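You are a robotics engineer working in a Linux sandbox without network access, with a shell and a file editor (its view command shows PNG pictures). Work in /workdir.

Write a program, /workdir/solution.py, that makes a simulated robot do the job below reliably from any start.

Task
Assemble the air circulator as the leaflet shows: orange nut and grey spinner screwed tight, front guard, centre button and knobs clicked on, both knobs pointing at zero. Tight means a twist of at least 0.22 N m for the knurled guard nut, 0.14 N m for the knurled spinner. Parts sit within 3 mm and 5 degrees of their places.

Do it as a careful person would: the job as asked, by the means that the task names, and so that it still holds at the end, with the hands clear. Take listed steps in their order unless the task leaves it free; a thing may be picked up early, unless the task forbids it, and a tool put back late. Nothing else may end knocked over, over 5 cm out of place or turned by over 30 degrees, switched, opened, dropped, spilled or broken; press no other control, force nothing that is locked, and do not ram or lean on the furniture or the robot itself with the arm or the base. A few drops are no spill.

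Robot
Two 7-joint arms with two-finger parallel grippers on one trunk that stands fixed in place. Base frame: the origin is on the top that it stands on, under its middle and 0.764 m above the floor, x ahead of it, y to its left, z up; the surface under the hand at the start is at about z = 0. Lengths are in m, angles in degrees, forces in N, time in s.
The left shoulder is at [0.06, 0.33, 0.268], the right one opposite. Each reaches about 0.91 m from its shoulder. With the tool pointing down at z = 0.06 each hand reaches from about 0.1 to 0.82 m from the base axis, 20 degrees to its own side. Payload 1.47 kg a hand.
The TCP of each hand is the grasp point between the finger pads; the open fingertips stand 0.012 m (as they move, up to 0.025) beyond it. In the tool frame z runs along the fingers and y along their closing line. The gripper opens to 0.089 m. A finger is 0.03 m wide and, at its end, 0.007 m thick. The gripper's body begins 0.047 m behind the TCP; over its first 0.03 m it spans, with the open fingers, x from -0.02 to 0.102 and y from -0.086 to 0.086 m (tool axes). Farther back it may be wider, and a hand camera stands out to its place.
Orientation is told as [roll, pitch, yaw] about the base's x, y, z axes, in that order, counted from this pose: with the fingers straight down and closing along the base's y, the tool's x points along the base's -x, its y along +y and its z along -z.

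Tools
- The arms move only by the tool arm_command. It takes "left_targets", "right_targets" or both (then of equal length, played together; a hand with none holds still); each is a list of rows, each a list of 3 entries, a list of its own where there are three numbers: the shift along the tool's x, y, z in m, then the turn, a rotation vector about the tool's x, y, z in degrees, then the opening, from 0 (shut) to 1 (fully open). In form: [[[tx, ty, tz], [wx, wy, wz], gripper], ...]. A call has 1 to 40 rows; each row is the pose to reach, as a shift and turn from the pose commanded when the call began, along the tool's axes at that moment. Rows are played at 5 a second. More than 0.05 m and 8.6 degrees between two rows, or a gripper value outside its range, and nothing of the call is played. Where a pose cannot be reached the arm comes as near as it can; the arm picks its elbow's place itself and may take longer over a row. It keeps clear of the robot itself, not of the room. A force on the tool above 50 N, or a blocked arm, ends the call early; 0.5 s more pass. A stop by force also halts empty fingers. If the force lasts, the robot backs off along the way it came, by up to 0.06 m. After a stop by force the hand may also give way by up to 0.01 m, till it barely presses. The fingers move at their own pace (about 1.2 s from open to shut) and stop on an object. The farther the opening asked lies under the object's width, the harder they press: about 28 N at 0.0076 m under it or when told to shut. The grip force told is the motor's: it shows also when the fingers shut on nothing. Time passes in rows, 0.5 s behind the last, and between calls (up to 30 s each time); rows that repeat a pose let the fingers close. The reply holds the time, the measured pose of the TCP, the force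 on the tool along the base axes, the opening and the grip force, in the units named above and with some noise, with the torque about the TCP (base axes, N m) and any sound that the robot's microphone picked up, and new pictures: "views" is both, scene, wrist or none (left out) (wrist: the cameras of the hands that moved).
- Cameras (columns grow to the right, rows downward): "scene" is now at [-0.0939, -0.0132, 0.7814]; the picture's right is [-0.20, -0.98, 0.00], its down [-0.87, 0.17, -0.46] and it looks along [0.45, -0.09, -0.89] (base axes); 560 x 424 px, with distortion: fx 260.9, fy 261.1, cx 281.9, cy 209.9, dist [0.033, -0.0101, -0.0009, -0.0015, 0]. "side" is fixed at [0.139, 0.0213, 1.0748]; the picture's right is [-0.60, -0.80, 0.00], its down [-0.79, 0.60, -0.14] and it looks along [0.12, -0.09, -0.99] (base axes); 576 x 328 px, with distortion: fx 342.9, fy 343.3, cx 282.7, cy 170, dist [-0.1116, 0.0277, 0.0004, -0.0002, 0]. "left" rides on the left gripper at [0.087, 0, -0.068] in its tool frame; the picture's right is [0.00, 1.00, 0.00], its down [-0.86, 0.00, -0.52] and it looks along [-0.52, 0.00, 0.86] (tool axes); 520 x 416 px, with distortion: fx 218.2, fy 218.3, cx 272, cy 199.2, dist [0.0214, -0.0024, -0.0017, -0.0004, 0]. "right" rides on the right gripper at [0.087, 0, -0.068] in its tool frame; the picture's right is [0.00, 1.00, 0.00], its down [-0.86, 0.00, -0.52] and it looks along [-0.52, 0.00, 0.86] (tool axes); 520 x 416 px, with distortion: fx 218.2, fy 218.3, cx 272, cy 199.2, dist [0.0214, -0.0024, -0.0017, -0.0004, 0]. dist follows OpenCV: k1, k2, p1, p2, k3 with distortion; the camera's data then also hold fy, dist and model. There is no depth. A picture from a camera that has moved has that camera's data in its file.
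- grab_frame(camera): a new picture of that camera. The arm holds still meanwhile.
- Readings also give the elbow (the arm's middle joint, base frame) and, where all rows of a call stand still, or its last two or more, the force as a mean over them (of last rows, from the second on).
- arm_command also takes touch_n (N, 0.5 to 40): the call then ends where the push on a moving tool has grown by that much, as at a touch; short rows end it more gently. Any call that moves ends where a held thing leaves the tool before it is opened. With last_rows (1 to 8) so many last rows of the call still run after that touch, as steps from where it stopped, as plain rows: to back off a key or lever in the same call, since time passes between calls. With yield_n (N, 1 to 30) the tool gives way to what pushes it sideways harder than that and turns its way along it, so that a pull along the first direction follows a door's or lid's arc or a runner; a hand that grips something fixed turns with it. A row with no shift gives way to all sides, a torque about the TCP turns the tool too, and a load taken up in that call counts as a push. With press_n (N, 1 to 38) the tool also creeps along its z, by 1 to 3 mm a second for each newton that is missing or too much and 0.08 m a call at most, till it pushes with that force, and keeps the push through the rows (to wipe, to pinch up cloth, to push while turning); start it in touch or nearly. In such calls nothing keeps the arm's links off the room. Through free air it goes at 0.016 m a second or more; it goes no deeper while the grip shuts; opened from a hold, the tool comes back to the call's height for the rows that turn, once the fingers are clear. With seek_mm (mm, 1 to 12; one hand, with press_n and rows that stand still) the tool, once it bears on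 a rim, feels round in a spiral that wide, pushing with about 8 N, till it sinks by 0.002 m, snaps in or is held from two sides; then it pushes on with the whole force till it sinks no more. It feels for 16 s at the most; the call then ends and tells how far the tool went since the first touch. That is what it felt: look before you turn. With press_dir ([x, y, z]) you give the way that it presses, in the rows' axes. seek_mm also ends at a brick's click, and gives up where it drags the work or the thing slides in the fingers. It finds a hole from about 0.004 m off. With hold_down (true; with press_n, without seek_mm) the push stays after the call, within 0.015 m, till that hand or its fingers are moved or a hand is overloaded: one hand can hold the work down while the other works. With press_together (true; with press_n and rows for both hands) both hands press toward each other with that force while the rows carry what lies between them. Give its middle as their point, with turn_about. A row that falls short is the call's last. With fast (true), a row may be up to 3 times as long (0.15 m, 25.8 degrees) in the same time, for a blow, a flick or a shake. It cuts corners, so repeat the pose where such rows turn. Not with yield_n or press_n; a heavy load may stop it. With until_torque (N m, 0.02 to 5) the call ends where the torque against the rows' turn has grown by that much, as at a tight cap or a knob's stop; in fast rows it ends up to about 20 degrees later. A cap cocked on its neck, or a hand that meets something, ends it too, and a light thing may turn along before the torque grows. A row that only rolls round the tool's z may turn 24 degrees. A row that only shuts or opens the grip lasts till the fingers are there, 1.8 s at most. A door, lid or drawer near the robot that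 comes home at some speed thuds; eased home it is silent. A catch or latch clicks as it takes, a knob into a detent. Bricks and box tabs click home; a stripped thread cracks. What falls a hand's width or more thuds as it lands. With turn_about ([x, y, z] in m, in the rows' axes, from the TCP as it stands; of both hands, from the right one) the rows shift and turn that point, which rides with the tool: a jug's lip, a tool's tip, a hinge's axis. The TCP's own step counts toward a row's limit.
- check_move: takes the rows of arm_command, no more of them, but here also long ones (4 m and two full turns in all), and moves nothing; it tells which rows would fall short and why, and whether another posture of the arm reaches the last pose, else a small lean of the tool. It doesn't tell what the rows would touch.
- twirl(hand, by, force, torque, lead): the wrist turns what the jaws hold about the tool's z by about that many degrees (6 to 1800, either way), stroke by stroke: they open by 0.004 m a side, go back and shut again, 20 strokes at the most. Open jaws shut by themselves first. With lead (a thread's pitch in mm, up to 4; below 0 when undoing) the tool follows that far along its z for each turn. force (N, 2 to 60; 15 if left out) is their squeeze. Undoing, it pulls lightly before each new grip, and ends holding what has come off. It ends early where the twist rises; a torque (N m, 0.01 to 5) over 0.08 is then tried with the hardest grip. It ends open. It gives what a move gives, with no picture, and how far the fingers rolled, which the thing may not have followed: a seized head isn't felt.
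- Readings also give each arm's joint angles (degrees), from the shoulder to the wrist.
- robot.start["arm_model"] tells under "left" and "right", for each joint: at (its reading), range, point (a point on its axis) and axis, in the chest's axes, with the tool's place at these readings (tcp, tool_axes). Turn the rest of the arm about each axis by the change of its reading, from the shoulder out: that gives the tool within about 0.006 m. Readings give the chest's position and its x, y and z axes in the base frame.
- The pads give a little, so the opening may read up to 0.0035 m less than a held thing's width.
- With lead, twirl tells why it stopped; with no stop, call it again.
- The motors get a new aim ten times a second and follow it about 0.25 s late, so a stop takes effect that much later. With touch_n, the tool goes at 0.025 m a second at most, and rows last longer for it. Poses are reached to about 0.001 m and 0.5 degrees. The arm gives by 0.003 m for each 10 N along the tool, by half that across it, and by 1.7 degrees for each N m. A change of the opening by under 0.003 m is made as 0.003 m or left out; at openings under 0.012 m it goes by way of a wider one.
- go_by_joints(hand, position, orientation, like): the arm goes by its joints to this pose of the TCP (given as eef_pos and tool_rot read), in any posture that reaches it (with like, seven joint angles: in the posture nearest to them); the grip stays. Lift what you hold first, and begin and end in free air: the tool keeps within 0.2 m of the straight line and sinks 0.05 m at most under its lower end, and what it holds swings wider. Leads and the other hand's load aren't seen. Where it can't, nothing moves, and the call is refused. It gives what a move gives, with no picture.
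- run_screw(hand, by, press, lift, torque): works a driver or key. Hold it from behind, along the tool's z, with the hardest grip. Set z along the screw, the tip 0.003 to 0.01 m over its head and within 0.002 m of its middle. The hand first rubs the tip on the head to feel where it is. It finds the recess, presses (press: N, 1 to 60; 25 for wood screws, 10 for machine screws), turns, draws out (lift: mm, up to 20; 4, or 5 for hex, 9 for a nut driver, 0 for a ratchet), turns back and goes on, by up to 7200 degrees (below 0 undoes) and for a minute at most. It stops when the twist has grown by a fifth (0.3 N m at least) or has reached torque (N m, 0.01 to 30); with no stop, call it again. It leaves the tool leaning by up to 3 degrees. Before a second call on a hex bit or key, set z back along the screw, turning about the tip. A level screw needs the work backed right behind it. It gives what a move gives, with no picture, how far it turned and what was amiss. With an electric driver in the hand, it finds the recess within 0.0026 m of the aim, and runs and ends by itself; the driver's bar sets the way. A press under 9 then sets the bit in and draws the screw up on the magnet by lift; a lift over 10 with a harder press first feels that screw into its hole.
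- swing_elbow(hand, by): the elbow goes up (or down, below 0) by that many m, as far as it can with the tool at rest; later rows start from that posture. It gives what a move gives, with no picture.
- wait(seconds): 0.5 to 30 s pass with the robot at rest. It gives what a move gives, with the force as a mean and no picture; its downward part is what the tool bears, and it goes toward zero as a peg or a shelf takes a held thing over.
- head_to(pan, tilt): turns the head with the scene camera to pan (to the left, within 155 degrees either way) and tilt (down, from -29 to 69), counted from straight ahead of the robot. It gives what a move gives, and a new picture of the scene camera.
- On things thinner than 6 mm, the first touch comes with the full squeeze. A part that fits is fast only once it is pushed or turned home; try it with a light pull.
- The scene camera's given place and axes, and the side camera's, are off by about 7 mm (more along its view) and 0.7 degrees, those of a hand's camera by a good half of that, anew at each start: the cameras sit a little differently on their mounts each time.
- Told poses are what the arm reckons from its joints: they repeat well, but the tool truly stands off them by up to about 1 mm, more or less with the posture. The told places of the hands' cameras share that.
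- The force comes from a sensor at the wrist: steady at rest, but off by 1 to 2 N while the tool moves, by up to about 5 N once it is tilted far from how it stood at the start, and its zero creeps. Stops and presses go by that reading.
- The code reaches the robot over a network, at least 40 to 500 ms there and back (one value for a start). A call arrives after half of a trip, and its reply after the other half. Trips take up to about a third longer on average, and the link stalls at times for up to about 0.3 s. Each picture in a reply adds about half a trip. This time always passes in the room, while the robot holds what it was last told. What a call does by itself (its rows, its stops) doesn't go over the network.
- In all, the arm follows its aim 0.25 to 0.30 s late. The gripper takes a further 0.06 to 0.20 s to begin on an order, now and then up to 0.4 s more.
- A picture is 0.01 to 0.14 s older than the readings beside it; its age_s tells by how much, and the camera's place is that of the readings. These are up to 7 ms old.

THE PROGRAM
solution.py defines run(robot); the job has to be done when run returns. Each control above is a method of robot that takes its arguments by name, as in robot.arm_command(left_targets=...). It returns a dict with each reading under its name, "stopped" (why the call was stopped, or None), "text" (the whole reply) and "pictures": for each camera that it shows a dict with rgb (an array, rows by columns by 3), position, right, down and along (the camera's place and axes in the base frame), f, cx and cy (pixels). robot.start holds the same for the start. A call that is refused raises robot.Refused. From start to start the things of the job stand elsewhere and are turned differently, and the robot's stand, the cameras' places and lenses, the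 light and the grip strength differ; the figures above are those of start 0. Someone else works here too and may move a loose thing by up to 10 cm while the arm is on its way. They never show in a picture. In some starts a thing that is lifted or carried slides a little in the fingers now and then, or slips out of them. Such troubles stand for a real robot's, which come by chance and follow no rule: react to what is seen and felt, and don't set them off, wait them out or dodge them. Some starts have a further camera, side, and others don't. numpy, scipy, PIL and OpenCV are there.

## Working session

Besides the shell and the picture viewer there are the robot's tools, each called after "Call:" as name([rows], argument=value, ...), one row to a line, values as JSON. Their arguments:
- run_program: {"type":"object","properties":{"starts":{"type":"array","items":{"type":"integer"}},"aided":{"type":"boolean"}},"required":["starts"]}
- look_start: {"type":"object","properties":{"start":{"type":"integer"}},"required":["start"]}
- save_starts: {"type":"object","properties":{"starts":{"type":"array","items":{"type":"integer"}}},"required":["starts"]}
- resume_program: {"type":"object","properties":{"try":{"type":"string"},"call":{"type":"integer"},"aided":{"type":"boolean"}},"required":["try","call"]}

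Start 0 reads:
clock: 0.0
left_eef_pos: [0.3904, -0.0302, 0.3248]
left_tool_rot: [0.0, 0.1, 0.0]
left_contact_force: [0.0, 0.0, 0.0]
left_moment: [0.0, 0.0, 0.0]
left_finger_gap: 0.0889
left_finger_force: 0.1
left_joint angles: [43.3, 1.9, 4.3, 98.8, -0.1, 79.4, -132.4]
left_elbow: [0.103, 0.2851, 0.559]
right_eef_pos: [0.3363, -0.4355, 0.3671]
right_tool_rot: [0.0, -0.1, 0.0]
right_contact_force: [0.0, 0.0, 0.0]
right_moment: [0.0, 0.0, 0.0]
right_finger_gap: 0.0889
right_finger_force: 0.0
right_joint angles: [-50.7, -37.7, 19.5, 124.7, 11.8, 91.3, 145.2]
right_elbow: [-0.0151, -0.2109, 0.53]
chest position: [-0.0001, -0.0001, 0.2679]
chest axes: [[1.0, -0.0002, 0.0], [0.0002, 1.0, 0.0], [0.0, 0.0, 1.0]]
head pan, tilt: [-11.3, 62.5]
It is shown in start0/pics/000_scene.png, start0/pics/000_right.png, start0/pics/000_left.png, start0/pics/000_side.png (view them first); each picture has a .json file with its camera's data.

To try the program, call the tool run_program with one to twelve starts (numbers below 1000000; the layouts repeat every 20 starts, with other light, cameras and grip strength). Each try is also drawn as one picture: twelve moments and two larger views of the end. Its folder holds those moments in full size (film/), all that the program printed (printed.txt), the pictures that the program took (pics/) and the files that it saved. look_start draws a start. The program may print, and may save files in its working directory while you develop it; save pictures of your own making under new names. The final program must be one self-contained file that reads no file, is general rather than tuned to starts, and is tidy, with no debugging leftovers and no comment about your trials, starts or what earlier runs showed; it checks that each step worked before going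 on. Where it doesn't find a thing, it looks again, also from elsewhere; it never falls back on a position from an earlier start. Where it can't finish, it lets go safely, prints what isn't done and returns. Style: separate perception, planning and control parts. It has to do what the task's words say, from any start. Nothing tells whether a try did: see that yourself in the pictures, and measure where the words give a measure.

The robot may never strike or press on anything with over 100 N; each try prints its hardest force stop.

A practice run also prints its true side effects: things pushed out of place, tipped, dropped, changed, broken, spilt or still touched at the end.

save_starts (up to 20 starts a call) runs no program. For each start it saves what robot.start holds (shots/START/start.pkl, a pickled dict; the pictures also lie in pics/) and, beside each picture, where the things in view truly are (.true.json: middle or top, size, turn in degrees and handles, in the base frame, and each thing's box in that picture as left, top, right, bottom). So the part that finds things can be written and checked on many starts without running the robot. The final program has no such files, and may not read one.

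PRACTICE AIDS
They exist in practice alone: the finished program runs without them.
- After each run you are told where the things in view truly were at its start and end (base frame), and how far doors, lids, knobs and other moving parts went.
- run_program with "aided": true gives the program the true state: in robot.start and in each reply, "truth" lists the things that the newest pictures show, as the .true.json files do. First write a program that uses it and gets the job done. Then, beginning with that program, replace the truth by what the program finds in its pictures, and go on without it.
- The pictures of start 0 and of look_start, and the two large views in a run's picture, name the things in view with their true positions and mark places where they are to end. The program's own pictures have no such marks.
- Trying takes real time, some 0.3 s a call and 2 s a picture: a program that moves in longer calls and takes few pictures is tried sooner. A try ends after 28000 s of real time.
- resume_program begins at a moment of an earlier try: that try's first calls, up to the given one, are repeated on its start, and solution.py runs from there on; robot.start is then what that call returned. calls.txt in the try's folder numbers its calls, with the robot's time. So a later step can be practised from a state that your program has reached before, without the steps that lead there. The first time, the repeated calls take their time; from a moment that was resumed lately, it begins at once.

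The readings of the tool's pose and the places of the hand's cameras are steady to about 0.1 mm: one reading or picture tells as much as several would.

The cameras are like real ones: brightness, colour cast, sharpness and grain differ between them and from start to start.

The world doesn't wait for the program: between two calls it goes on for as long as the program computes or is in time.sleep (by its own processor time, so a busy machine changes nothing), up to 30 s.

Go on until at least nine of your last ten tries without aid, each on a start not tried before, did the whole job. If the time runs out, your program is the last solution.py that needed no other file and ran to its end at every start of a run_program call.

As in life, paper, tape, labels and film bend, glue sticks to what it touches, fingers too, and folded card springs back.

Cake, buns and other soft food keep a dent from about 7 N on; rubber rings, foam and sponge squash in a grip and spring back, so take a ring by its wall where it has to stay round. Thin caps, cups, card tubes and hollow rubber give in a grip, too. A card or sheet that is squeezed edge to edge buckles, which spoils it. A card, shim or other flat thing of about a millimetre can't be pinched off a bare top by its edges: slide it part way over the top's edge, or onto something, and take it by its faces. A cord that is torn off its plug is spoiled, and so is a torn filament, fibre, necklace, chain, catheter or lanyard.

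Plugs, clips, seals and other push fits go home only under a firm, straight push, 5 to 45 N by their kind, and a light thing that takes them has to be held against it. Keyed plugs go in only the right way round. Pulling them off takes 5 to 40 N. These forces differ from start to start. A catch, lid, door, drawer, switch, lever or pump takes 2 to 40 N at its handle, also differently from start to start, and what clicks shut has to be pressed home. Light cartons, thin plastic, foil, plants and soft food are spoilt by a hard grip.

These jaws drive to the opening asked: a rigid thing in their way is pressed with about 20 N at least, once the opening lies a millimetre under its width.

```bash
cd /workdir; ls -laR . | head -50; for f in start0/pics/*.json; do echo $f; cat $f; echo; done; nproc; free -g; python3 -c "import cv2, scipy, numpy; print(cv2.__version__, scipy.__version__, numpy.__version__)"; python3 --version; pip list 2>/dev/null
```

```text
.:
total 16
drwxr-xr-x  4 agent agent 4096 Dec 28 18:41 .
drwxr-xr-x 22 root  root  4096 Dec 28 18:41 ..
drwxr-xr-x  2 agent agent 4096 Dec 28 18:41 pics
drwxr-xr-x  3 agent agent 4096 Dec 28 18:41 start0

./pics:
total 8
drwxr-xr-x 2 agent agent 4096 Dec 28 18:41 .
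drwxr-xr-x 4 agent agent 4096 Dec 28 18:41 ..

./start0:
total 12
drwxr-xr-x 3 agent agent 4096 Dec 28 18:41 .
drwxr-xr-x 4 agent agent 4096 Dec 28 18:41 ..
drwxr-xr-x 2 agent agent 4096 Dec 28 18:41 pics

./start0/pics:
total 1304
drwxr-xr-x 2 agent agent   4096 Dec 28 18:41 .
drwxr-xr-x 3 agent agent   4096 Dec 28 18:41 ..
-rw-r--r-- 1 agent agent    275 Jan  1  1970 000_left.json
-rw-r--r-- 1 agent agent 301308 Jan  1  1970 000_left.png
-rw-r--r-- 1 agent agent    276 Jan  1  1970 000_right.json
-rw-r--r-- 1 agent agent 347127 Jan  1  1970 000_right.png
-rw-r--r-- 1 agent agent    279 Jan  1  1970 000_scene.json
-rw-r--r-- 1 agent agent 354532 Jan  1  1970 000_scene.png
-rw-r--r-- 1 agent agent    277 Jan  1  1970 000_side.json
-rw-r--r-- 1 agent agent 299722 Jan  1  1970 000_side.png
start0/pics/000_left.json
{"position": [0.3028, -0.0313, 0.3925], "right": [-0.0017, 1.0, 0.001], "down": [0.8564, 0.0009, 0.5163], "along": [0.5163, 0.0018, -0.8564], "f": 218.2, "cx": 272.0, "cy": 199.2, "fy": 218.3, "dist": [0.0214, -0.0024, -0.0017, -0.0004, 0], "model": "radial", "age_s": 0.121}
start0/pics/000_right.json
{"position": [0.2494, -0.4346, 0.434], "right": [-0.0011, 1.0, -0.0005], "down": [0.8551, 0.0011, 0.5186], "along": [0.5186, 0.0002, -0.8551], "f": 218.2, "cx": 272.0, "cy": 199.2, "fy": 218.3, "dist": [0.0214, -0.0024, -0.0017, -0.0004, 0], "model": "radial", "age_s": 0.105}
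start0/pics/000_scene.json
{"position": [-0.0939, -0.0132, 0.7814], "right": [-0.1954, -0.9807, 0.0], "down": [-0.8703, 0.1734, -0.461], "along": [0.4522, -0.0901, -0.8874], "f": 260.9, "cx": 281.9, "cy": 209.9, "fy": 261.1, "dist": [0.033, -0.0101, -0.0009, -0.0015, 0], "model": "radial", "age_s": 0.097}
start0/pics/000_side.json
{"position": [0.139, 0.0213, 1.0748], "right": [-0.6041, -0.7969, 0.0], "down": [-0.7885, 0.5977, -0.1447], "along": [0.1153, -0.0874, -0.9895], "f": 342.9, "cx": 282.7, "cy": 170.0, "fy": 343.3, "dist": [-0.1116, 0.0277, 0.0004, -0.0002, 0], "model": "radial", "age_s": 0.107}
2
               total        used        free      shared  buff/cache   available
Mem:               3           0           3           0           0           3
Swap:              0           0           0
4.12.0 1.16.1 2.3.5
Python 3.13.15
```

View /workdir/start0/pics/000_scene.png

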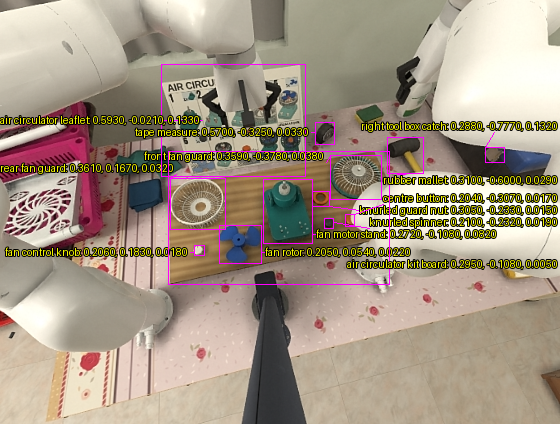

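View /workdir/start0/pics/000_right.png

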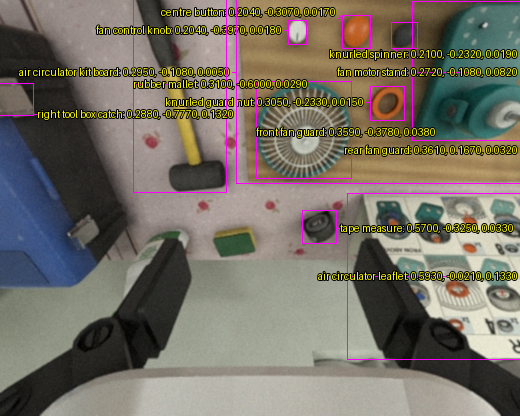

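View /workdir/start0/pics/000_left.png

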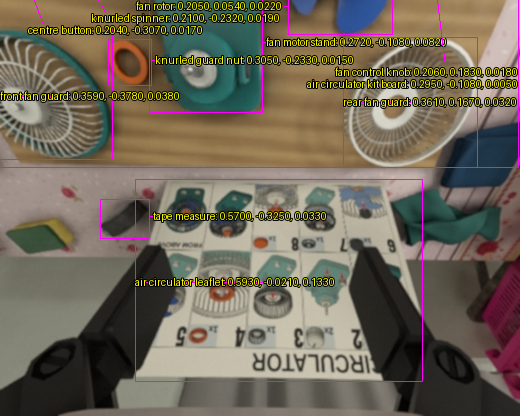

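View /workdir/start0/pics/000_side.png

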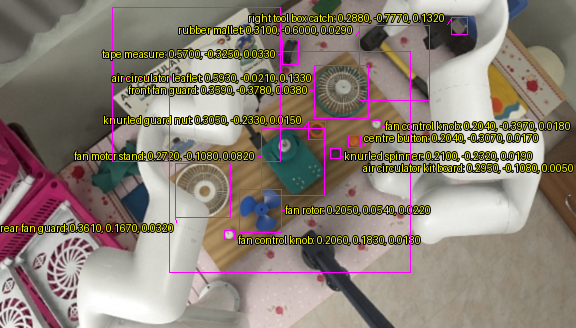

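Call:
save_starts(starts=[0,1,2,3,4,5,6,7,8,9,10,11,12,13,14,15,16,17,18,19])

```text
shots/0: start.pkl, pics/000_scene.true.json, pics/000_right.true.json, pics/000_left.true.json, pics/000_side.true.json
shots/1: start.pkl, pics/000_scene.true.json, pics/000_right.true.json, pics/000_left.true.json, pics/000_side.true.json
shots/2: start.pkl, pics/000_scene.true.json, pics/000_right.true.json, pics/000_left.true.json, pics/000_side.true.json
shots/3: start.pkl, pics/000_scene.true.json, pics/000_right.true.json, pics/000_left.true.json, pics/000_side.true.json
shots/4: start.pkl, pics/000_scene.true.json, pics/000_right.true.json, pics/000_left.true.json, pics/000_side.true.json
shots/5: start.pkl, pics/000_scene.true.json, pics/000_right.true.json, pics/000_left.true.json, pics/000_side.true.json
shots/6: start.pkl, pics/000_scene.true.json, pics/000_right.true.json, pics/000_left.true.json, pics/000_side.true.json
shots/7: start.pkl, pics/000_scene.true.json, pics/000_right.true.json, pics/000_left.true.json, pics/000_side.true.json
shots/8: start.pkl, pics/000_scene.true.json, pics/000_right.true.json, pics/000_left.true.json, pics/000_side.true.json
shots/9: start.pkl, pics/000_scene.true.json, pics/000_right.true.json, pics/000_left.true.json, pics/000_side.true.json
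shots/10: start.pkl, pics/000_scene.true.json, pics/000_right.true.json, pics/000_left.true.json, pics/000_side.true.json
shots/11: start.pkl, pics/000_scene.true.json, pics/000_right.true.json, pics/000_left.true.json, pics/000_side.true.json
shots/12: start.pkl, pics/000_scene.true.json, pics/000_right.true.json, pics/000_left.true.json, pics/000_side.true.json
shots/13: start.pkl, pics/000_scene.true.json, pics/000_right.true.json, pics/000_left.true.json, pics/000_side.true.json
shots/14: start.pkl, pics/000_scene.true.json, pics/000_right.true.json, pics/000_left.true.json, pics/000_side.true.json
shots/15: start.pkl, pics/000_scene.true.json, pics/000_right.true.json, pics/000_left.true.json, pics/000_side.true.json
shots/16: start.pkl, pics/000_scene.true.json, pics/000_right.true.json, pics/000_left.true.json, pics/000_side.true.json
shots/17: start.pkl, pics/000_scene.true.json, pics/000_right.true.json, pics/000_left.true.json, pics/000_side.true.json
shots/18: start.pkl, pics/000_scene.true.json, pics/000_right.true.json, pics/000_left.true.json, pics/000_side.true.json
shots/19: start.pkl, pics/000_scene.true.json, pics/000_right.true.json, pics/000_left.true.json, pics/000_side.true.json
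```

```bash
cd /workdir; ls shots/0 shots/0/pics; cat shots/0/pics/000_scene.true.json; python3 -c "
import pickle
d=pickle.load(open('shots/0/start.pkl','rb'))
for k,v in d.items():
    if k=='pictures':
        for c,p in v.items(): print(c,{a:(b if a!='rgb' else b.shape) for a,b in p.items()})
    else: print(k,repr(v))
"
```

```text
shots/0:
pics
start.pkl

shots/0/pics:
000_left.json
000_left.png
000_left.true.json
000_right.json
000_right.png
000_right.true.json
000_scene.json
000_scene.png
000_scene.true.json
000_side.json
000_side.png
000_side.true.json
{"time_s": 0.0, "things": [{"name": "fan motor stand", "centre": [0.272, -0.108, 0.082], "size": [0.128, 0.187, 0.146], "yaw": -90.0, "tilt": 0, "foot_top_z": [0.009, 0.155], "box": [263, 179, 312, 243]}, {"name": "rear fan guard", "centre": [0.361, 0.167, 0.032], "size": [0.167, 0.167, 0.046], "yaw": -90.0, "tilt": 0, "foot_top_z": [0.009, 0.055], "box": [170, 178, 225, 229]}, {"name": "fan rotor", "centre": [0.205, 0.054, 0.022], "size": [0.125, 0.126, 0.026], "yaw": -90.0, "tilt": 0, "foot_top_z": [0.009, 0.035], "box": [219, 225, 261, 263]}, {"name": "knurled guard nut", "centre": [0.305, -0.233, 0.015], "size": [0.052, 0.052, 0.012], "yaw": -90.0, "tilt": 0, "foot_top_z": [0.009, 0.021], "box": [312, 191, 329, 206]}, {"name": "knurled spinner", "centre": [0.21, -0.232, 0.019], "size": [0.03, 0.03, 0.02], "yaw": -90.0, "tilt": 0, "foot_top_z": [0.009, 0.029], "box": [324, 218, 333, 228]}, {"name": "front fan guard", "centre": [0.359, -0.378, 0.038], "size": [0.177, 0.177, 0.058], "yaw": -90.0, "tilt": 0, "foot_top_z": [0.009, 0.067], "box": [330, 155, 381, 199]}, {"name": "centre button", "centre": [0.204, -0.307, 0.017], "size": [0.038, 0.038, 0.015], "yaw": -90.0, "tilt": 0, "foot_top_z": [0.009, 0.024], "box":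 [345, 214, 354, 226]}, {"name": "fan control knob", "centre": [0.206, 0.183, 0.018], "size": [0.027, 0.027, 0.017], "yaw": -90.0, "tilt": 0, "foot_top_z": [0.009, 0.026], "box": [194, 245, 204, 255]}, {"name": "fan control knob", "centre": [0.204, -0.397, 0.018], "size": [0.027, 0.027, 0.017], "yaw": -90.0, "tilt": 0, "foot_top_z": [0.009, 0.026]}, {"name": "air circulator leaflet", "centre": [0.593, -0.021, 0.133], "size": [0.42, 0.193, 0.265], "yaw": -91.0, "tilt": 0, "foot_top_z": [0.0, 0.265], "box": [161, 64, 305, 176]}, {"name": "air circulator kit board", "centre": [0.295, -0.108, 0.005], "size": [0.76, 0.34, 0.009], "yaw": -90.0, "tilt": 0, "foot_top_z": [0.0, 0.009], "box": [168, 151, 389, 284]}, {"name": "rubber mallet", "centre": [0.31, -0.6, 0.029], "size": [0.319, 0.101, 0.058], "yaw": 6.0, "tilt": 0, "foot_top_z": [0.0, 0.058], "handles": [[0.21, -0.611, 0.015]], "box": [387, 137, 423, 173]}, {"name": "right tool box catch", "centre": [0.288, -0.777, 0.132], "handles": [[0.288, -0.77, 0.15]], "moves": "turns", "axis": [-1.0, 0.0, 0.0], "pivot": [0.288, -0.783, 0.103], "now": 0.0, "shut_open": [0.0, 100.0], "box": [485, 147, 504, 162]}, {"name": "tape measure", "centre": [0.57, -0.325, 0.033], "size": [0.072, 0.032, 0.067], "yaw": -60.0, "tilt": 1, "foot_top_z": [0.0, 0.067], "box": [315, 122, 334, 144]}]}stopped None
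text 'clock: 0.0\nleft_eef_pos: [0.3904, -0.0302, 0.3248]\nleft_tool_rot: [0.0, 0.1, 0.0]\nleft_contact_force: [0.0, 0.0, 0.0]\nleft_moment: [0.0, 0.0, 0.0]\nleft_finger_gap: 0.0889\nleft_finger_force: 0.1\nleft_joint angles: [43.3, 1.9, 4.3, 98.8, -0.1, 79.4, -132.4]\nleft_elbow: [0.103, 0.2851, 0.559]\nright_eef_pos: [0.3363, -0.4355, 0.3671]\nright_tool_rot: [0.0, -0.1, 0.0]\nright_contact_force: [0.0, 0.0, 0.0]\nright_moment: [0.0, 0.0, 0.0]\nright_finger_gap: 0.0889\nright_finger_force: 0.0\nright_joint angles: [-50.7, -37.7, 19.5, 124.7, 11.8, 91.3, 145.2]\nright_elbow: [-0.0151, -0.2109, 0.53]\nchest position: [-0.0001, -0.0001, 0.2679]\nchest axes: [[1.0, -0.0002, 0.0], [0.0002, 1.0, 0.0], [0.0, 0.0, 1.0]]\nhead pan, tilt: [-11.3, 62.5]'
clock 0.0
left_eef_pos [0.3904, -0.0302, 0.3248]
left_tool_rot [0.0, 0.1, 0.0]
left_contact_force [0.0, 0.0, 0.0]
left_moment [0.0, 0.0, 0.0]
left_finger_gap 0.0889
left_finger_force 0.1
left_joint angles [43.3, 1.9, 4.3, 98.8, -0.1, 79.4, -132.4]
left_elbow [0.103, 0.2851, 0.559]
right_eef_pos [0.3363, -0.4355, 0.3671]
right_tool_rot [0.0, -0.1, 0.0]
right_contact_force [0.0, 0.0, 0.0]
right_moment [0.0, 0.0, 0.0]
right_finger_gap 0.0889
right_finger_force 0.0
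right_joint angles [-50.7, -37.7, 19.5, 124.7, 11.8, 91.3, 145.2]
right_elbow [-0.0151, -0.2109, 0.53]
chest position [-0.0001, -0.0001, 0.2679]
chest axes [[1.0, -0.0002, 0.0], [0.0002, 1.0, 0.0], [0.0, 0.0, 1.0]]
head pan, tilt [-11.3, 62.5]
scene {'position': array([-0.0939, -0.0132,  0.7814]), 'right': array([-0.1954, -0.9807,  0.    ]), 'down': array([-0.8703,  0.1734, -0.461 ]), 'along': array([ 0.4522, -0.0901, -0.8874]), 'f': 260.9, 'cx': 281.9, 'cy': 209.9, 'fy': 261.1, 'dist': array([ 0.033 , -0.0101, -0.0009, -0.0015,  0.    ]), 'model': 'radial', 'age_s': 0.097, 'rgb': (424, 560, 3)}
right {'position': array([ 0.2494, -0.4346,  0.434 ]), 'right': array([-1.1e-03,  1.0e+00, -5.0e-04]), 'down': array([0.8551, 0.0011, 0.5186]), 'along': array([ 5.186e-01,  2.000e-04, -8.551e-01]), 'f': 218.2, 'cx': 272.0, 'cy': 199.2, 'fy': 218.3, 'dist': array([ 0.0214, -0.0024, -0.0017, -0.0004,  0.    ]), 'model': 'radial', 'age_s': 0.105, 'rgb': (416, 520, 3)}
left {'position': array([ 0.3028, -0.0313,  0.3925]), 'right': array([-0.0017,  1.    ,  0.001 ]), 'down': array([0.8564, 0.0009, 0.5163]), 'along': array([ 0.5163,  0.0018, -0.8564]), 'f': 218.2, 'cx': 272.0, 'cy': 199.2, 'fy': 218.3, 'dist': array([ 0.0214, -0.0024, -0.0017, -0.0004,  0.    ]), 'model': 'radial', 'age_s': 0.121, 'rgb': (416, 520, 3)}
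side {'position': array([0.139 , 0.0213, 1.0748]), 'right': array([-0.6041, -0.7969,  0.    ]), 'down': array([-0.7885,  0.5977, -0.1447]), 'along': array([ 0.1153, -0.0874, -0.9895]), 'f': 342.9, 'cx': 282.7, 'cy': 170.0, 'fy': 343.3, 'dist': array([-0.1116,  0.0277,  0.0004, -0.0002,  0.    ]), 'model': 'radial', 'age_s': 0.107, 'rgb': (328, 576, 3)}
arm_model {'left': {'at': [43.28, 1.92, 4.25, 98.77, -0.09, 79.42, -132.41], 'range': [[-175.0, 175.0], [-116.0, 118.0], [-175.0, 175.0], [-3.0, 181.0], [-175.0, 175.0], [-95.0, 178.0], [-175.0, 175.0]], 'point': [[0.06, 0.33, 0.0], [0.06, 0.33, 0.0], [0.0671, 0.3233, 0.2929], [0.1026, 0.2846, 0.2911], [0.3395, 0.0257, 0.3038], [0.3395, 0.0257, 0.3038], [0.3906, -0.0303, 0.2067]], 'axis': [[0.0, 0.0, -1.0], [0.6855, 0.728, 0.0], [-0.0243, 0.0229, -0.9994], [0.7376, 0.6752, -0.0025], [-0.6632, 0.7252, 0.1853], [0.7378, 0.675, -0.0009], [0.0018, -0.0007, 1.0]], 'slides': [False, False, False, False, False, False, False], 'tcp': [0.3904, -0.0301, 0.0569], 'tool_axes': [[-1.0, -0.0008, 0.0018], [-0.0008, 1.0, 0.0007], [-0.0018, 0.0007, -1.0]]}, 'right': {'at': [-50.72, -37.67, 19.5, 124.7, 11.77, 91.25, 145.21], 'range': [[-175.0, 175.0], [-116.0, 118.0], [-175.0, 175.0], [-3.0, 181.0], [-175.0, 175.0], [-95.0, 178.0], [-175.0, 175.0]], 'point': [[0.06, -0.33, 0.0], [0.06, -0.33, 0.0], [-0.0533, -0.1914, 0.232], [-0.015, -0.2106, 0.2622], [0.2738, -0.392, 0.3459], [0.2738, -0.392, 0.3459], [0.3363, -0.4355, 0.249]], 'axis': [[0.0, 0.0, 1.0], [0.7741, 0.6331, 0.0], [-0.3868, 0.473, 0.7916], [0.5625, 0.8013, -0.2039], [0.821, -0.5705, 0.0229], [0.5706, 0.8212, 0.0], [0.0009, -0.0006, -1.0]], 'slides': [False, False, False, False, False, False, False], 'tcp': [0.3364, -0.4356, 0.0992], 'tool_axes': [[-1.0, 0.0, -0.0009], [0.0, 1.0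, -0.0006], [0.0009, -0.0006, -1.0]]}}
```

```bash
cd /workdir; cat > truth.py <<'E'
import json,glob
def things(s):
    out={}
    for f in sorted(glob.glob(f'shots/{s}/pics/*.true.json')):
        for t in json.load(open(f))['things']:
            out[(t['name'],tuple(t['centre']))]=t
    return list(out.values())
if __name__=='__main__':
    import pickle
    for s in range(20):
        d=pickle.load(open(f'shots/{s}/start.pkl','rb'))
        print('==',s,d['left_eef_pos'],d['left_tool_rot'],d['right_eef_pos'],d['right_tool_rot'],d['head pan, tilt'],d['chest position'],list(d['pictures']))
        for t in things(s):
            print('  ',t['name'],t['centre'],t.get('size'),t.get('yaw'),t.get('tilt'),t.get('foot_top_z'))
E
python3 truth.py | head -150
```

```text
== 0 [0.3904, -0.0302, 0.3248] [0.0, 0.1, 0.0] [0.3363, -0.4355, 0.3671] [0.0, -0.1, 0.0] [-11.3, 62.5] [-0.0001, -0.0001, 0.2679] ['scene', 'right', 'left', 'side']
   fan motor stand [0.272, -0.108, 0.082] [0.128, 0.187, 0.146] -90.0 0 [0.009, 0.155]
   rear fan guard [0.361, 0.167, 0.032] [0.167, 0.167, 0.046] -90.0 0 [0.009, 0.055]
   fan rotor [0.205, 0.054, 0.022] [0.125, 0.126, 0.026] -90.0 0 [0.009, 0.035]
   knurled guard nut [0.305, -0.233, 0.015] [0.052, 0.052, 0.012] -90.0 0 [0.009, 0.021]
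   knurled spinner [0.21, -0.232, 0.019] [0.03, 0.03, 0.02] -90.0 0 [0.009, 0.029]
   front fan guard [0.359, -0.378, 0.038] [0.177, 0.177, 0.058] -90.0 0 [0.009, 0.067]
   centre button [0.204, -0.307, 0.017] [0.038, 0.038, 0.015] -90.0 0 [0.009, 0.024]
   fan control knob [0.206, 0.183, 0.018] [0.027, 0.027, 0.017] -90.0 0 [0.009, 0.026]
   fan control knob [0.204, -0.397, 0.018] [0.027, 0.027, 0.017] -90.0 0 [0.009, 0.026]
   air circulator leaflet [0.593, -0.021, 0.133] [0.42, 0.193, 0.265] -91.0 0 [0.0, 0.265]
   air circulator kit board [0.295, -0.108, 0.005] [0.76, 0.34, 0.009] -90.0 0 [0.0, 0.009]
   rubber mallet [0.31, -0.6, 0.029] [0.319, 0.101, 0.058] 6.0 0 [0.0, 0.058]
   right tool box catch [0.288, -0.777, 0.132] None None None None
   tape measure [0.57, -0.325, 0.033] [0.072, 0.032, 0.067] -60.0 1 [0.0, 0.067]
== 1 [0.3662, 0.1397, 0.3182] [0.0, 0.0, 0.1] [0.4222, -0.1891, 0.2727] [0.0, 0.0, 0.0] [1.0, 61.0] [-0.0001, 0.0002, 0.2681] ['scene', 'right', 'left', 'side']
   fan motor stand [0.31, 0.05, 0.082] [0.128, 0.187, 0.146] -90.0 0 [0.009, 0.155]
   rear fan guard [0.399, 0.325, 0.032] [0.167, 0.167, 0.046] -90.0 0 [0.009, 0.055]
   fan rotor [0.243, 0.212, 0.022] [0.125, 0.126, 0.026] -90.0 0 [0.009, 0.035]
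   knurled guard nut [0.364, -0.081, 0.015] [0.052, 0.052, 0.012] 111.0 0 [0.009, 0.021]
   knurled spinner [0.249, -0.075, 0.019] [0.03, 0.03, 0.02] -90.0 0 [0.009, 0.029]
   front fan guard [0.399, -0.22, 0.038] [0.177, 0.177, 0.058] -90.0 0 [0.009, 0.067]
   centre button [0.244, -0.15, 0.017] [0.038, 0.038, 0.015] -90.0 0 [0.009, 0.024]
   fan control knob [0.244, 0.34, 0.018] [0.027, 0.027, 0.017] -90.0 0 [0.009, 0.026]
   fan control knob [0.244, -0.24, 0.018] [0.027, 0.027, 0.017] -90.0 0 [0.009, 0.026]
   tape measure [0.62, -0.175, 0.033] [0.072, 0.032, 0.067] -60.0 1 [0.0, 0.067]
   air circulator kit board [0.334, 0.05, 0.005] [0.76, 0.34, 0.009] -90.0 0 [0.0, 0.009]
   air circulator leaflet [0.631, 0.122, 0.133] [0.42, 0.193, 0.265] -91.0 0 [0.0, 0.265]
   rubber mallet [0.36, -0.45, 0.029] [0.319, 0.101, 0.058] 6.0 0 [0.0, 0.058]
   spray bottle trigger [0.667, -0.516, 0.225] None None None None
   sponge [0.68, -0.38, 0.016] None None None None
== 2 [0.371, 0.1249, 0.3394] [0.0, 0.0, 0.0] [0.4067, -0.2212, 0.3051] [0.0, 0.0, -0.1] [7.9, 62.1] [-0.0002, -0.0, 0.268] ['scene', 'right', 'left', 'side']
   fan motor stand [0.276, 0.07, 0.082] [0.128, 0.187, 0.146] -90.0 0 [0.009, 0.155]
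   rear fan guard [0.362, 0.345, 0.032] [0.167, 0.167, 0.046] -90.0 0 [0.009, 0.055]
   fan rotor [0.207, 0.231, 0.022] [0.125, 0.126, 0.026] -90.0 0 [0.009, 0.035]
   knurled guard nut [0.31, -0.055, 0.015] [0.052, 0.052, 0.012] -90.0 0 [0.009, 0.021]
   knurled spinner [0.215, -0.056, 0.019] [0.03, 0.03, 0.02] -90.0 0 [0.009, 0.029]
   front fan guard [0.366, -0.2, 0.038] [0.177, 0.177, 0.058] -90.0 0 [0.009, 0.067]
   centre button [0.211, -0.131, 0.017] [0.038, 0.038, 0.015] -90.0 0 [0.009, 0.024]
   fan control knob [0.207, 0.359, 0.018] [0.027, 0.027, 0.017] -90.0 0 [0.009, 0.026]
   fan control knob [0.212, -0.221, 0.018] [0.027, 0.027, 0.017] -90.0 0 [0.009, 0.026]
   rubber mallet [0.31, -0.4, 0.029] [0.319, 0.101, 0.058] 6.0 0 [0.0, 0.058]
   air circulator leaflet [0.586, 0.144, 0.133] [0.42, 0.193, 0.265] -90.0 0 [0.0, 0.265]
   spray bottle trigger [0.617, -0.466, 0.225] None None None None
   tape measure [0.57, -0.125, 0.033] [0.072, 0.032, 0.067] -60.0 1 [0.0, 0.067]
   air circulator kit board [0.299, 0.07, 0.005] [0.76, 0.34, 0.009] -90.0 0 [0.0, 0.009]
   sponge [0.63, -0.33, 0.016] None None None None
   left tool box catch [0.512, -0.577, 0.132] None None None None
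== 3 [0.358, 0.1575, 0.3413] [0.0, -0.2, -0.4] [0.3587, -0.1559, 0.3182] [0.0, 0.0, 0.0] [4.4, 57.5] [-0.0001, -0.0001, 0.2681] ['scene', 'right', 'left', 'side']
   fan motor stand [0.44, 0.091, 0.082] [0.128, 0.187, 0.146] -13.0 0 [0.009, 0.155]
   rear fan guard [0.412, 0.304, 0.032] [0.167, 0.167, 0.046] -91.0 0 [0.009, 0.055]
   fan rotor [0.254, 0.195, 0.022] [0.125, 0.126, 0.026] -91.0 0 [0.009, 0.035]
   knurled guard nut [0.347, -0.094, 0.015] [0.052, 0.052, 0.012] -91.0 0 [0.009, 0.021]
   knurled spinner [0.252, -0.092, 0.019] [0.03, 0.03, 0.02] -91.0 0 [0.009, 0.029]
   front fan guard [0.399, -0.24, 0.038] [0.177, 0.177, 0.058] -91.0 0 [0.009, 0.067]
   centre button [0.246, -0.167, 0.017] [0.038, 0.038, 0.015] -91.0 0 [0.009, 0.024]
   fan control knob [0.257, 0.323, 0.018] [0.027, 0.027, 0.017] -91.0 0 [0.009, 0.026]
   fan control knob [0.244, -0.257, 0.018] [0.027, 0.027, 0.017] -91.0 0 [0.009, 0.026]
   air circulator kit board [0.34, 0.031, 0.005] [0.76, 0.34, 0.009] -91.0 0 [0.0, 0.009]
   air circulator leaflet [0.641, 0.094, 0.133] [0.42, 0.193, 0.265] -89.0 0 [0.0, 0.265]
   tape measure [0.62, -0.175, 0.033] [0.072, 0.032, 0.067] -60.0 1 [0.0, 0.067]
   rubber mallet [0.36, -0.45, 0.029] [0.319, 0.101, 0.058] 6.0 0 [0.0, 0.058]
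== 4 [0.4021, 0.2291, 0.3071] [0.0, 0.0, 0.0] [0.4392, -0.1449, 0.2734] [-0.1, 0.1, 0.0] [15.0, 62.3] [0.0, 0.0, 0.268] ['scene', 'right', 'left', 'side']
   fan motor stand [0.274, 0.084, 0.082] [0.128, 0.187, 0.146] -90.0 0 [0.009, 0.155]
   rear fan guard [0.364, 0.359, 0.032] [0.167, 0.167, 0.046] -90.0 0 [0.009, 0.055]
   fan rotor [0.208, 0.246, 0.022] [0.125, 0.126, 0.026] -90.0 0 [0.009, 0.035]
   knurled guard nut [0.306, -0.041, 0.015] [0.052, 0.052, 0.012] -90.0 0 [0.009, 0.021]
   knurled spinner [0.211, -0.04, 0.019] [0.03, 0.03, 0.02] -90.0 0 [0.009, 0.029]
   front fan guard [0.361, -0.186, 0.038] [0.177, 0.177, 0.058] -90.0 0 [0.009, 0.067]
   centre button [0.206, -0.115, 0.017] [0.038, 0.038, 0.015] -90.0 0 [0.009, 0.024]
   fan control knob [0.209, 0.375, 0.018] [0.027, 0.027, 0.017] -90.0 0 [0.009, 0.026]
   fan control knob [0.206, -0.205, 0.018] [0.027, 0.027, 0.017] -90.0 0 [0.009, 0.026]
   tape measure [0.57, -0.125, 0.033] [0.072, 0.032, 0.067] -60.0 1 [0.0, 0.067]
   air circulator leaflet [0.583, 0.16, 0.133] [0.42, 0.193, 0.265] -90.0 0 [0.0, 0.265]
   air circulator kit board [0.297, 0.084, 0.005] [0.76, 0.34, 0.009] -90.0 0 [0.0, 0.009]
   rubber mallet [0.31, -0.4, 0.029] [0.319, 0.101, 0.058] 6.0 0 [0.0, 0.058]
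   spray bottle trigger [0.617, -0.466, 0.225] None None None None
   sponge [0.63, -0.33, 0.016] None None None None
   blue cloth [0.45, 0.545, 0.012] None None None None
== 5 [0.3773, 0.1046, 0.2903] [0.1, 0.0, 0.0] [0.3924, -0.2447, 0.2951] [-0.1, 0.0, 0.0] [7.8, 59.4] [-0.0001, 0.0001, 0.2679] ['scene', 'right', 'left', 'side']
   fan motor stand [0.322, 0.042, 0.082] [0.128, 0.187, 0.146] -90.0 0 [0.009, 0.155]
   rear fan guard [0.412, 0.316, 0.032] [0.167, 0.167, 0.046] -90.0 0 [0.009, 0.055]
   fan rotor [0.256, 0.204, 0.022] [0.125, 0.126, 0.026] -90.0 0 [0.009, 0.035]
   knurled guard nut [0.354, -0.084, 0.015] [0.052, 0.052, 0.012] -90.0 0 [0.009, 0.021]
   knurled spinner [0.259, -0.083, 0.019] [0.03, 0.03, 0.02] -90.0 0 [0.009, 0.029]
   front fan guard [0.408, -0.229, 0.038] [0.177, 0.177, 0.058] -90.0 0 [0.009, 0.067]
   centre button [0.254, -0.158, 0.017] [0.038, 0.038, 0.015] -90.0 0 [0.009, 0.024]
   fan control knob [0.257, 0.332, 0.018] [0.027, 0.027, 0.017] -90.0 0 [0.009, 0.026]
   fan control knob [0.253, -0.248, 0.018] [0.027, 0.027, 0.017] -90.0 0 [0.009, 0.026]
   air circulator kit board [0.345, 0.041, 0.005] [0.76, 0.34, 0.009] -90.0 0 [0.0, 0.009]
   air circulator leaflet [0.637, 0.103, 0.133] [0.42, 0.193, 0.265] -91.0 0 [0.0, 0.265]
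   rubber mallet [0.36, -0.45, 0.029] [0.319, 0.101, 0.058] 6.0 0 [0.0, 0.058]
   tape measure [0.62, -0.175, 0.033] [0.072, 0.032, 0.067] -60.0 1 [0.0, 0.067]
   spray bottle trigger [0.667, -0.516, 0.225] None None None None
   right tool box catch [0.338, -0.627, 0.132] None None None None
   sponge [0.68, -0.38, 0.016] None None None None
== 6 [0.4623, -0.0188, 0.3563] [0.0, 0.0, 0.0] [0.3743, -0.4709, 0.3396] [0.0, 0.0, 0.0] [-13.0, 60.8] [-0.0, -0.0001, 0.2681] ['scene', 'right', 'left', 'side']
   fan motor stand [0.32, -0.07, 0.082] [0.128, 0.187, 0.146] -90.0 0 [0.009, 0.155]
   rear fan guard [0.41, 0.204, 0.032] [0.167, 0.167, 0.046] -90.0 0 [0.009, 0.055]
   fan rotor [0.254, 0.092, 0.022] [0.125, 0.126, 0.026] -90.0 0 [0.009, 0.035]
   knurled guard nut [0.369, -0.211, 0.015] [0.052, 0.052, 0.012] 89.0 0 [0.009, 0.021]
   knurled spinner [0.257, -0.195, 0.019] [0.03, 0.03, 0.02] -90.0 0 [0.009, 0.029]
   front fan guard [0.406, -0.341, 0.038] [0.177, 0.177, 0.058] -90.0 0 [0.009, 0.067]
   centre button [0.251, -0.27, 0.017] [0.038, 0.038, 0.015] -90.0 0 [0.009, 0.024]
   fan control knob [0.255, 0.22, 0.018] [0.027, 0.027, 0.017] -90.0 0 [0.009, 0.026]
   fan control knob [0.251, -0.36, 0.018] [0.027, 0.027, 0.017] -90.0 0 [0.009, 0.026]
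   air circulator leaflet [0.638, -0.001, 0.133] [0.42, 0.193, 0.265] -87.0 0 [0.0, 0.265]
   rubber mallet [0.36, -0.55, 0.029] [0.319, 0.101, 0.058] 6.0 0 [0.0, 0.058]
   right tool box catch [0.338, -0.727, 0.132] None None None None
   spray bottle trigger [0.667, -0.616, 0.225] None None None None
   air circulator kit board [0.343, -0.07, 0.005] [0.76, 0.34, 0.009] -90.0 0 [0.0, 0.009]
   left tool box catch [0.562, -0.727, 0.132] None None None None
   tool box lid [0.45, -0.837, 0.166] None None None None
== 7 [0.4411, 0.1389, 0.2841] [0.0, 0.0, -0.1] [0.3387, -0.1961, 0.352] [0.1, -0.2, 0.2] [5.5, 58.1] [0.0001, -0.0001, 0.2679] ['scene', 'right', 'left', 'side']
   fan motor stand [0.32, 0.041, 0.082] [0.128, 0.187, 0.146] -91.0 0 [0.009, 0.155]
   rear fan guard [0.413, 0.314, 0.032] [0.167, 0.167, 0.046] -91.0 0 [0.009, 0.055]
   fan rotor [0.256, 0.203, 0.022] [0.125, 0.126, 0.026] -91.0 0 [0.009, 0.035]
   knurled guard nut [0.352, -0.085, 0.015] [0.052, 0.052, 0.012] -91.0 0 [0.009, 0.021]
   knurled spinner [0.257, -0.083, 0.019] [0.03, 0.03, 0.02] -91.0 0 [0.009, 0.029]
   front fan guard [0.404, -0.231, 0.038] [0.177, 0.177, 0.058] -91.0 0 [0.009, 0.067]
   centre button [0.25, -0.158, 0.017] [0.038, 0.038, 0.015] -91.0 0 [0.009, 0.024]
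   fan control knob [0.258, 0.332, 0.018] [0.027, 0.027, 0.017] -91.0 0 [0.009, 0.026]
   fan control knob [0.249, -0.248, 0.018] [0.027, 0.027, 0.017] -91.0 0 [0.009, 0.026]
   air circulator leaflet [0.634, 0.101, 0.133] [0.42, 0.193, 0.265] -91.0 0 [0.0, 0.265]
   air circulator kit board [0.344, 0.04, 0.005] [0.76, 0.34, 0.009] -91.0 0 [0.0, 0.009]
   rubber mallet [0.36, -0.45, 0.029] [0.319, 0.101, 0.058] 6.0 0 [0.0, 0.058]
   tape measure [0.62, -0.175, 0.033] [0.072, 0.032, 0.067] -60.0 1 [0.0, 0.067]
== 8 [0.387, -0.0599, 0.2915] [0.1, 0.0, 0.0] [0.3466, -0.5161, 0.3811] [0.0, 0.0, 0.0] [-12.2, 60.2] [0.0, 0.0001, 0.2681] ['scene', 'right', 'left', 'side']
   fan motor stand [0.289, -0.077, 0.082] [0.128, 0.187, 0.146] -84.0 0 [0.009, 0.155]
   rear fan guard [0.41, 0.195, 0.032] [0.167, 0.167, 0.046] -90.0 0 [0.009, 0.055]
   fan rotor [0.254, 0.082, 0.022] [0.125, 0.126, 0.026] -90.0 0 [0.009, 0.035]
   knurled guard nut [0.355, -0.205, 0.015] [0.052, 0.052, 0.012] -90.0 0 [0.009, 0.021]
   knurled spinner [0.26, -0.205, 0.019] [0.03, 0.03, 0.02] -90.0 0 [0.009, 0.029]
   front fan guard [0.41, -0.35, 0.038] [0.177, 0.177, 0.058] -90.0 0 [0.009, 0.067]
   centre button [0.255, -0.28, 0.017] [0.038, 0.038, 0.015] -90.0 0 [0.009, 0.024]
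   fan control knob [0.255, 0.21, 0.018] [0.027, 0.027, 0.017] -90.0 0 [0.009, 0.026]
   fan control knob [0.255, -0.37, 0.018] [0.027, 0.027, 0.017] -90.0 0 [0.009, 0.026]
   air circulator kit board [0.345, -0.08, 0.005] [0.76, 0.34, 0.009] -90.0 0 [0.0, 0.009]
   air circulator leaflet [0.635, 0.0, 0.133] [0.42, 0.193, 0.265] -90.0 0 [0.0, 0.265]
   right tool box catch [0.338, -0.727, 0.132] None None None None
   rubber mallet [0.36, -0.55, 0.029] [0.319, 0.101, 0.058] 6.0 0 [0.0, 0.058]
   spray bottle trigger [0.667, -0.616, 0.225] None None None None
   left tool box catch [0.562, -0.727, 0.132] None None None None
   tool box lid [0.45, -0.837, 0.166] None None None None
== 9 [0.422, 0.1908, 0.2716] [-0.1, -0.1, 0.4] [0.3428, -0.1891, 0.3382] [0.0, 0.0, 0.0] [10.6, 61.8] [-0.0, 0.0, 0.2679] ['scene', 'right', 'left', 'side']
   fan motor stand [0.272, 0.07, 0.082] [0.128, 0.187, 0.146] -90.0 0 [0.009, 0.155]
   rear fan guard [0.36, 0.345, 0.032] [0.167, 0.167, 0.046] -90.0 0 [0.009, 0.055]
   fan rotor [0.204, 0.232, 0.022] [0.125, 0.126, 0.026] -90.0 0 [0.009, 0.035]
   knurled guard nut [0.289, -0.038, 0.015] [0.052, 0.052, 0.012] -171.0 0 [0.009, 0.021]
   knurled spinner [0.21, -0.055, 0.019] [0.03, 0.03, 0.02] -90.0 0 [0.009, 0.029]Traceback (most recent call last):
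  File "/workdir/truth.py", line 14, in <module>
    print('  ',t['name'],t['centre'],t.get('size'),t.get('yaw'),t.get('tilt'),t.get('foot_top_z'))
    ~~~~~^^^^^^^^^^^^^^^^^^^^^^^^^^^^^^^^^^^^^^^^^^^^^^^^^^^^^^^^^^^^^^^^^^^^^^^^^^^^^^^^^^^^^^^^^
BrokenPipeError: [Errno 32] Broken pipe
```

```bash
cd /workdir; mkdir -p v; python3 -c "
import cv2,numpy as np
for k in range(2):
    ims=[cv2.imread(f'shots/{s}/pics/000_scene.png') for s in range(k*10,k*10+10)]
    ims=[cv2.resize(i,(560,424)) for i in ims]
    ims+= [np.zeros_like(ims[0])]*2
    cv2.imwrite(f'v/sc{k}.png',np.vstack([np.hstack(ims[i*3:i*3+3]) for i in range(4)]))
"
```

```text
(no output)
```

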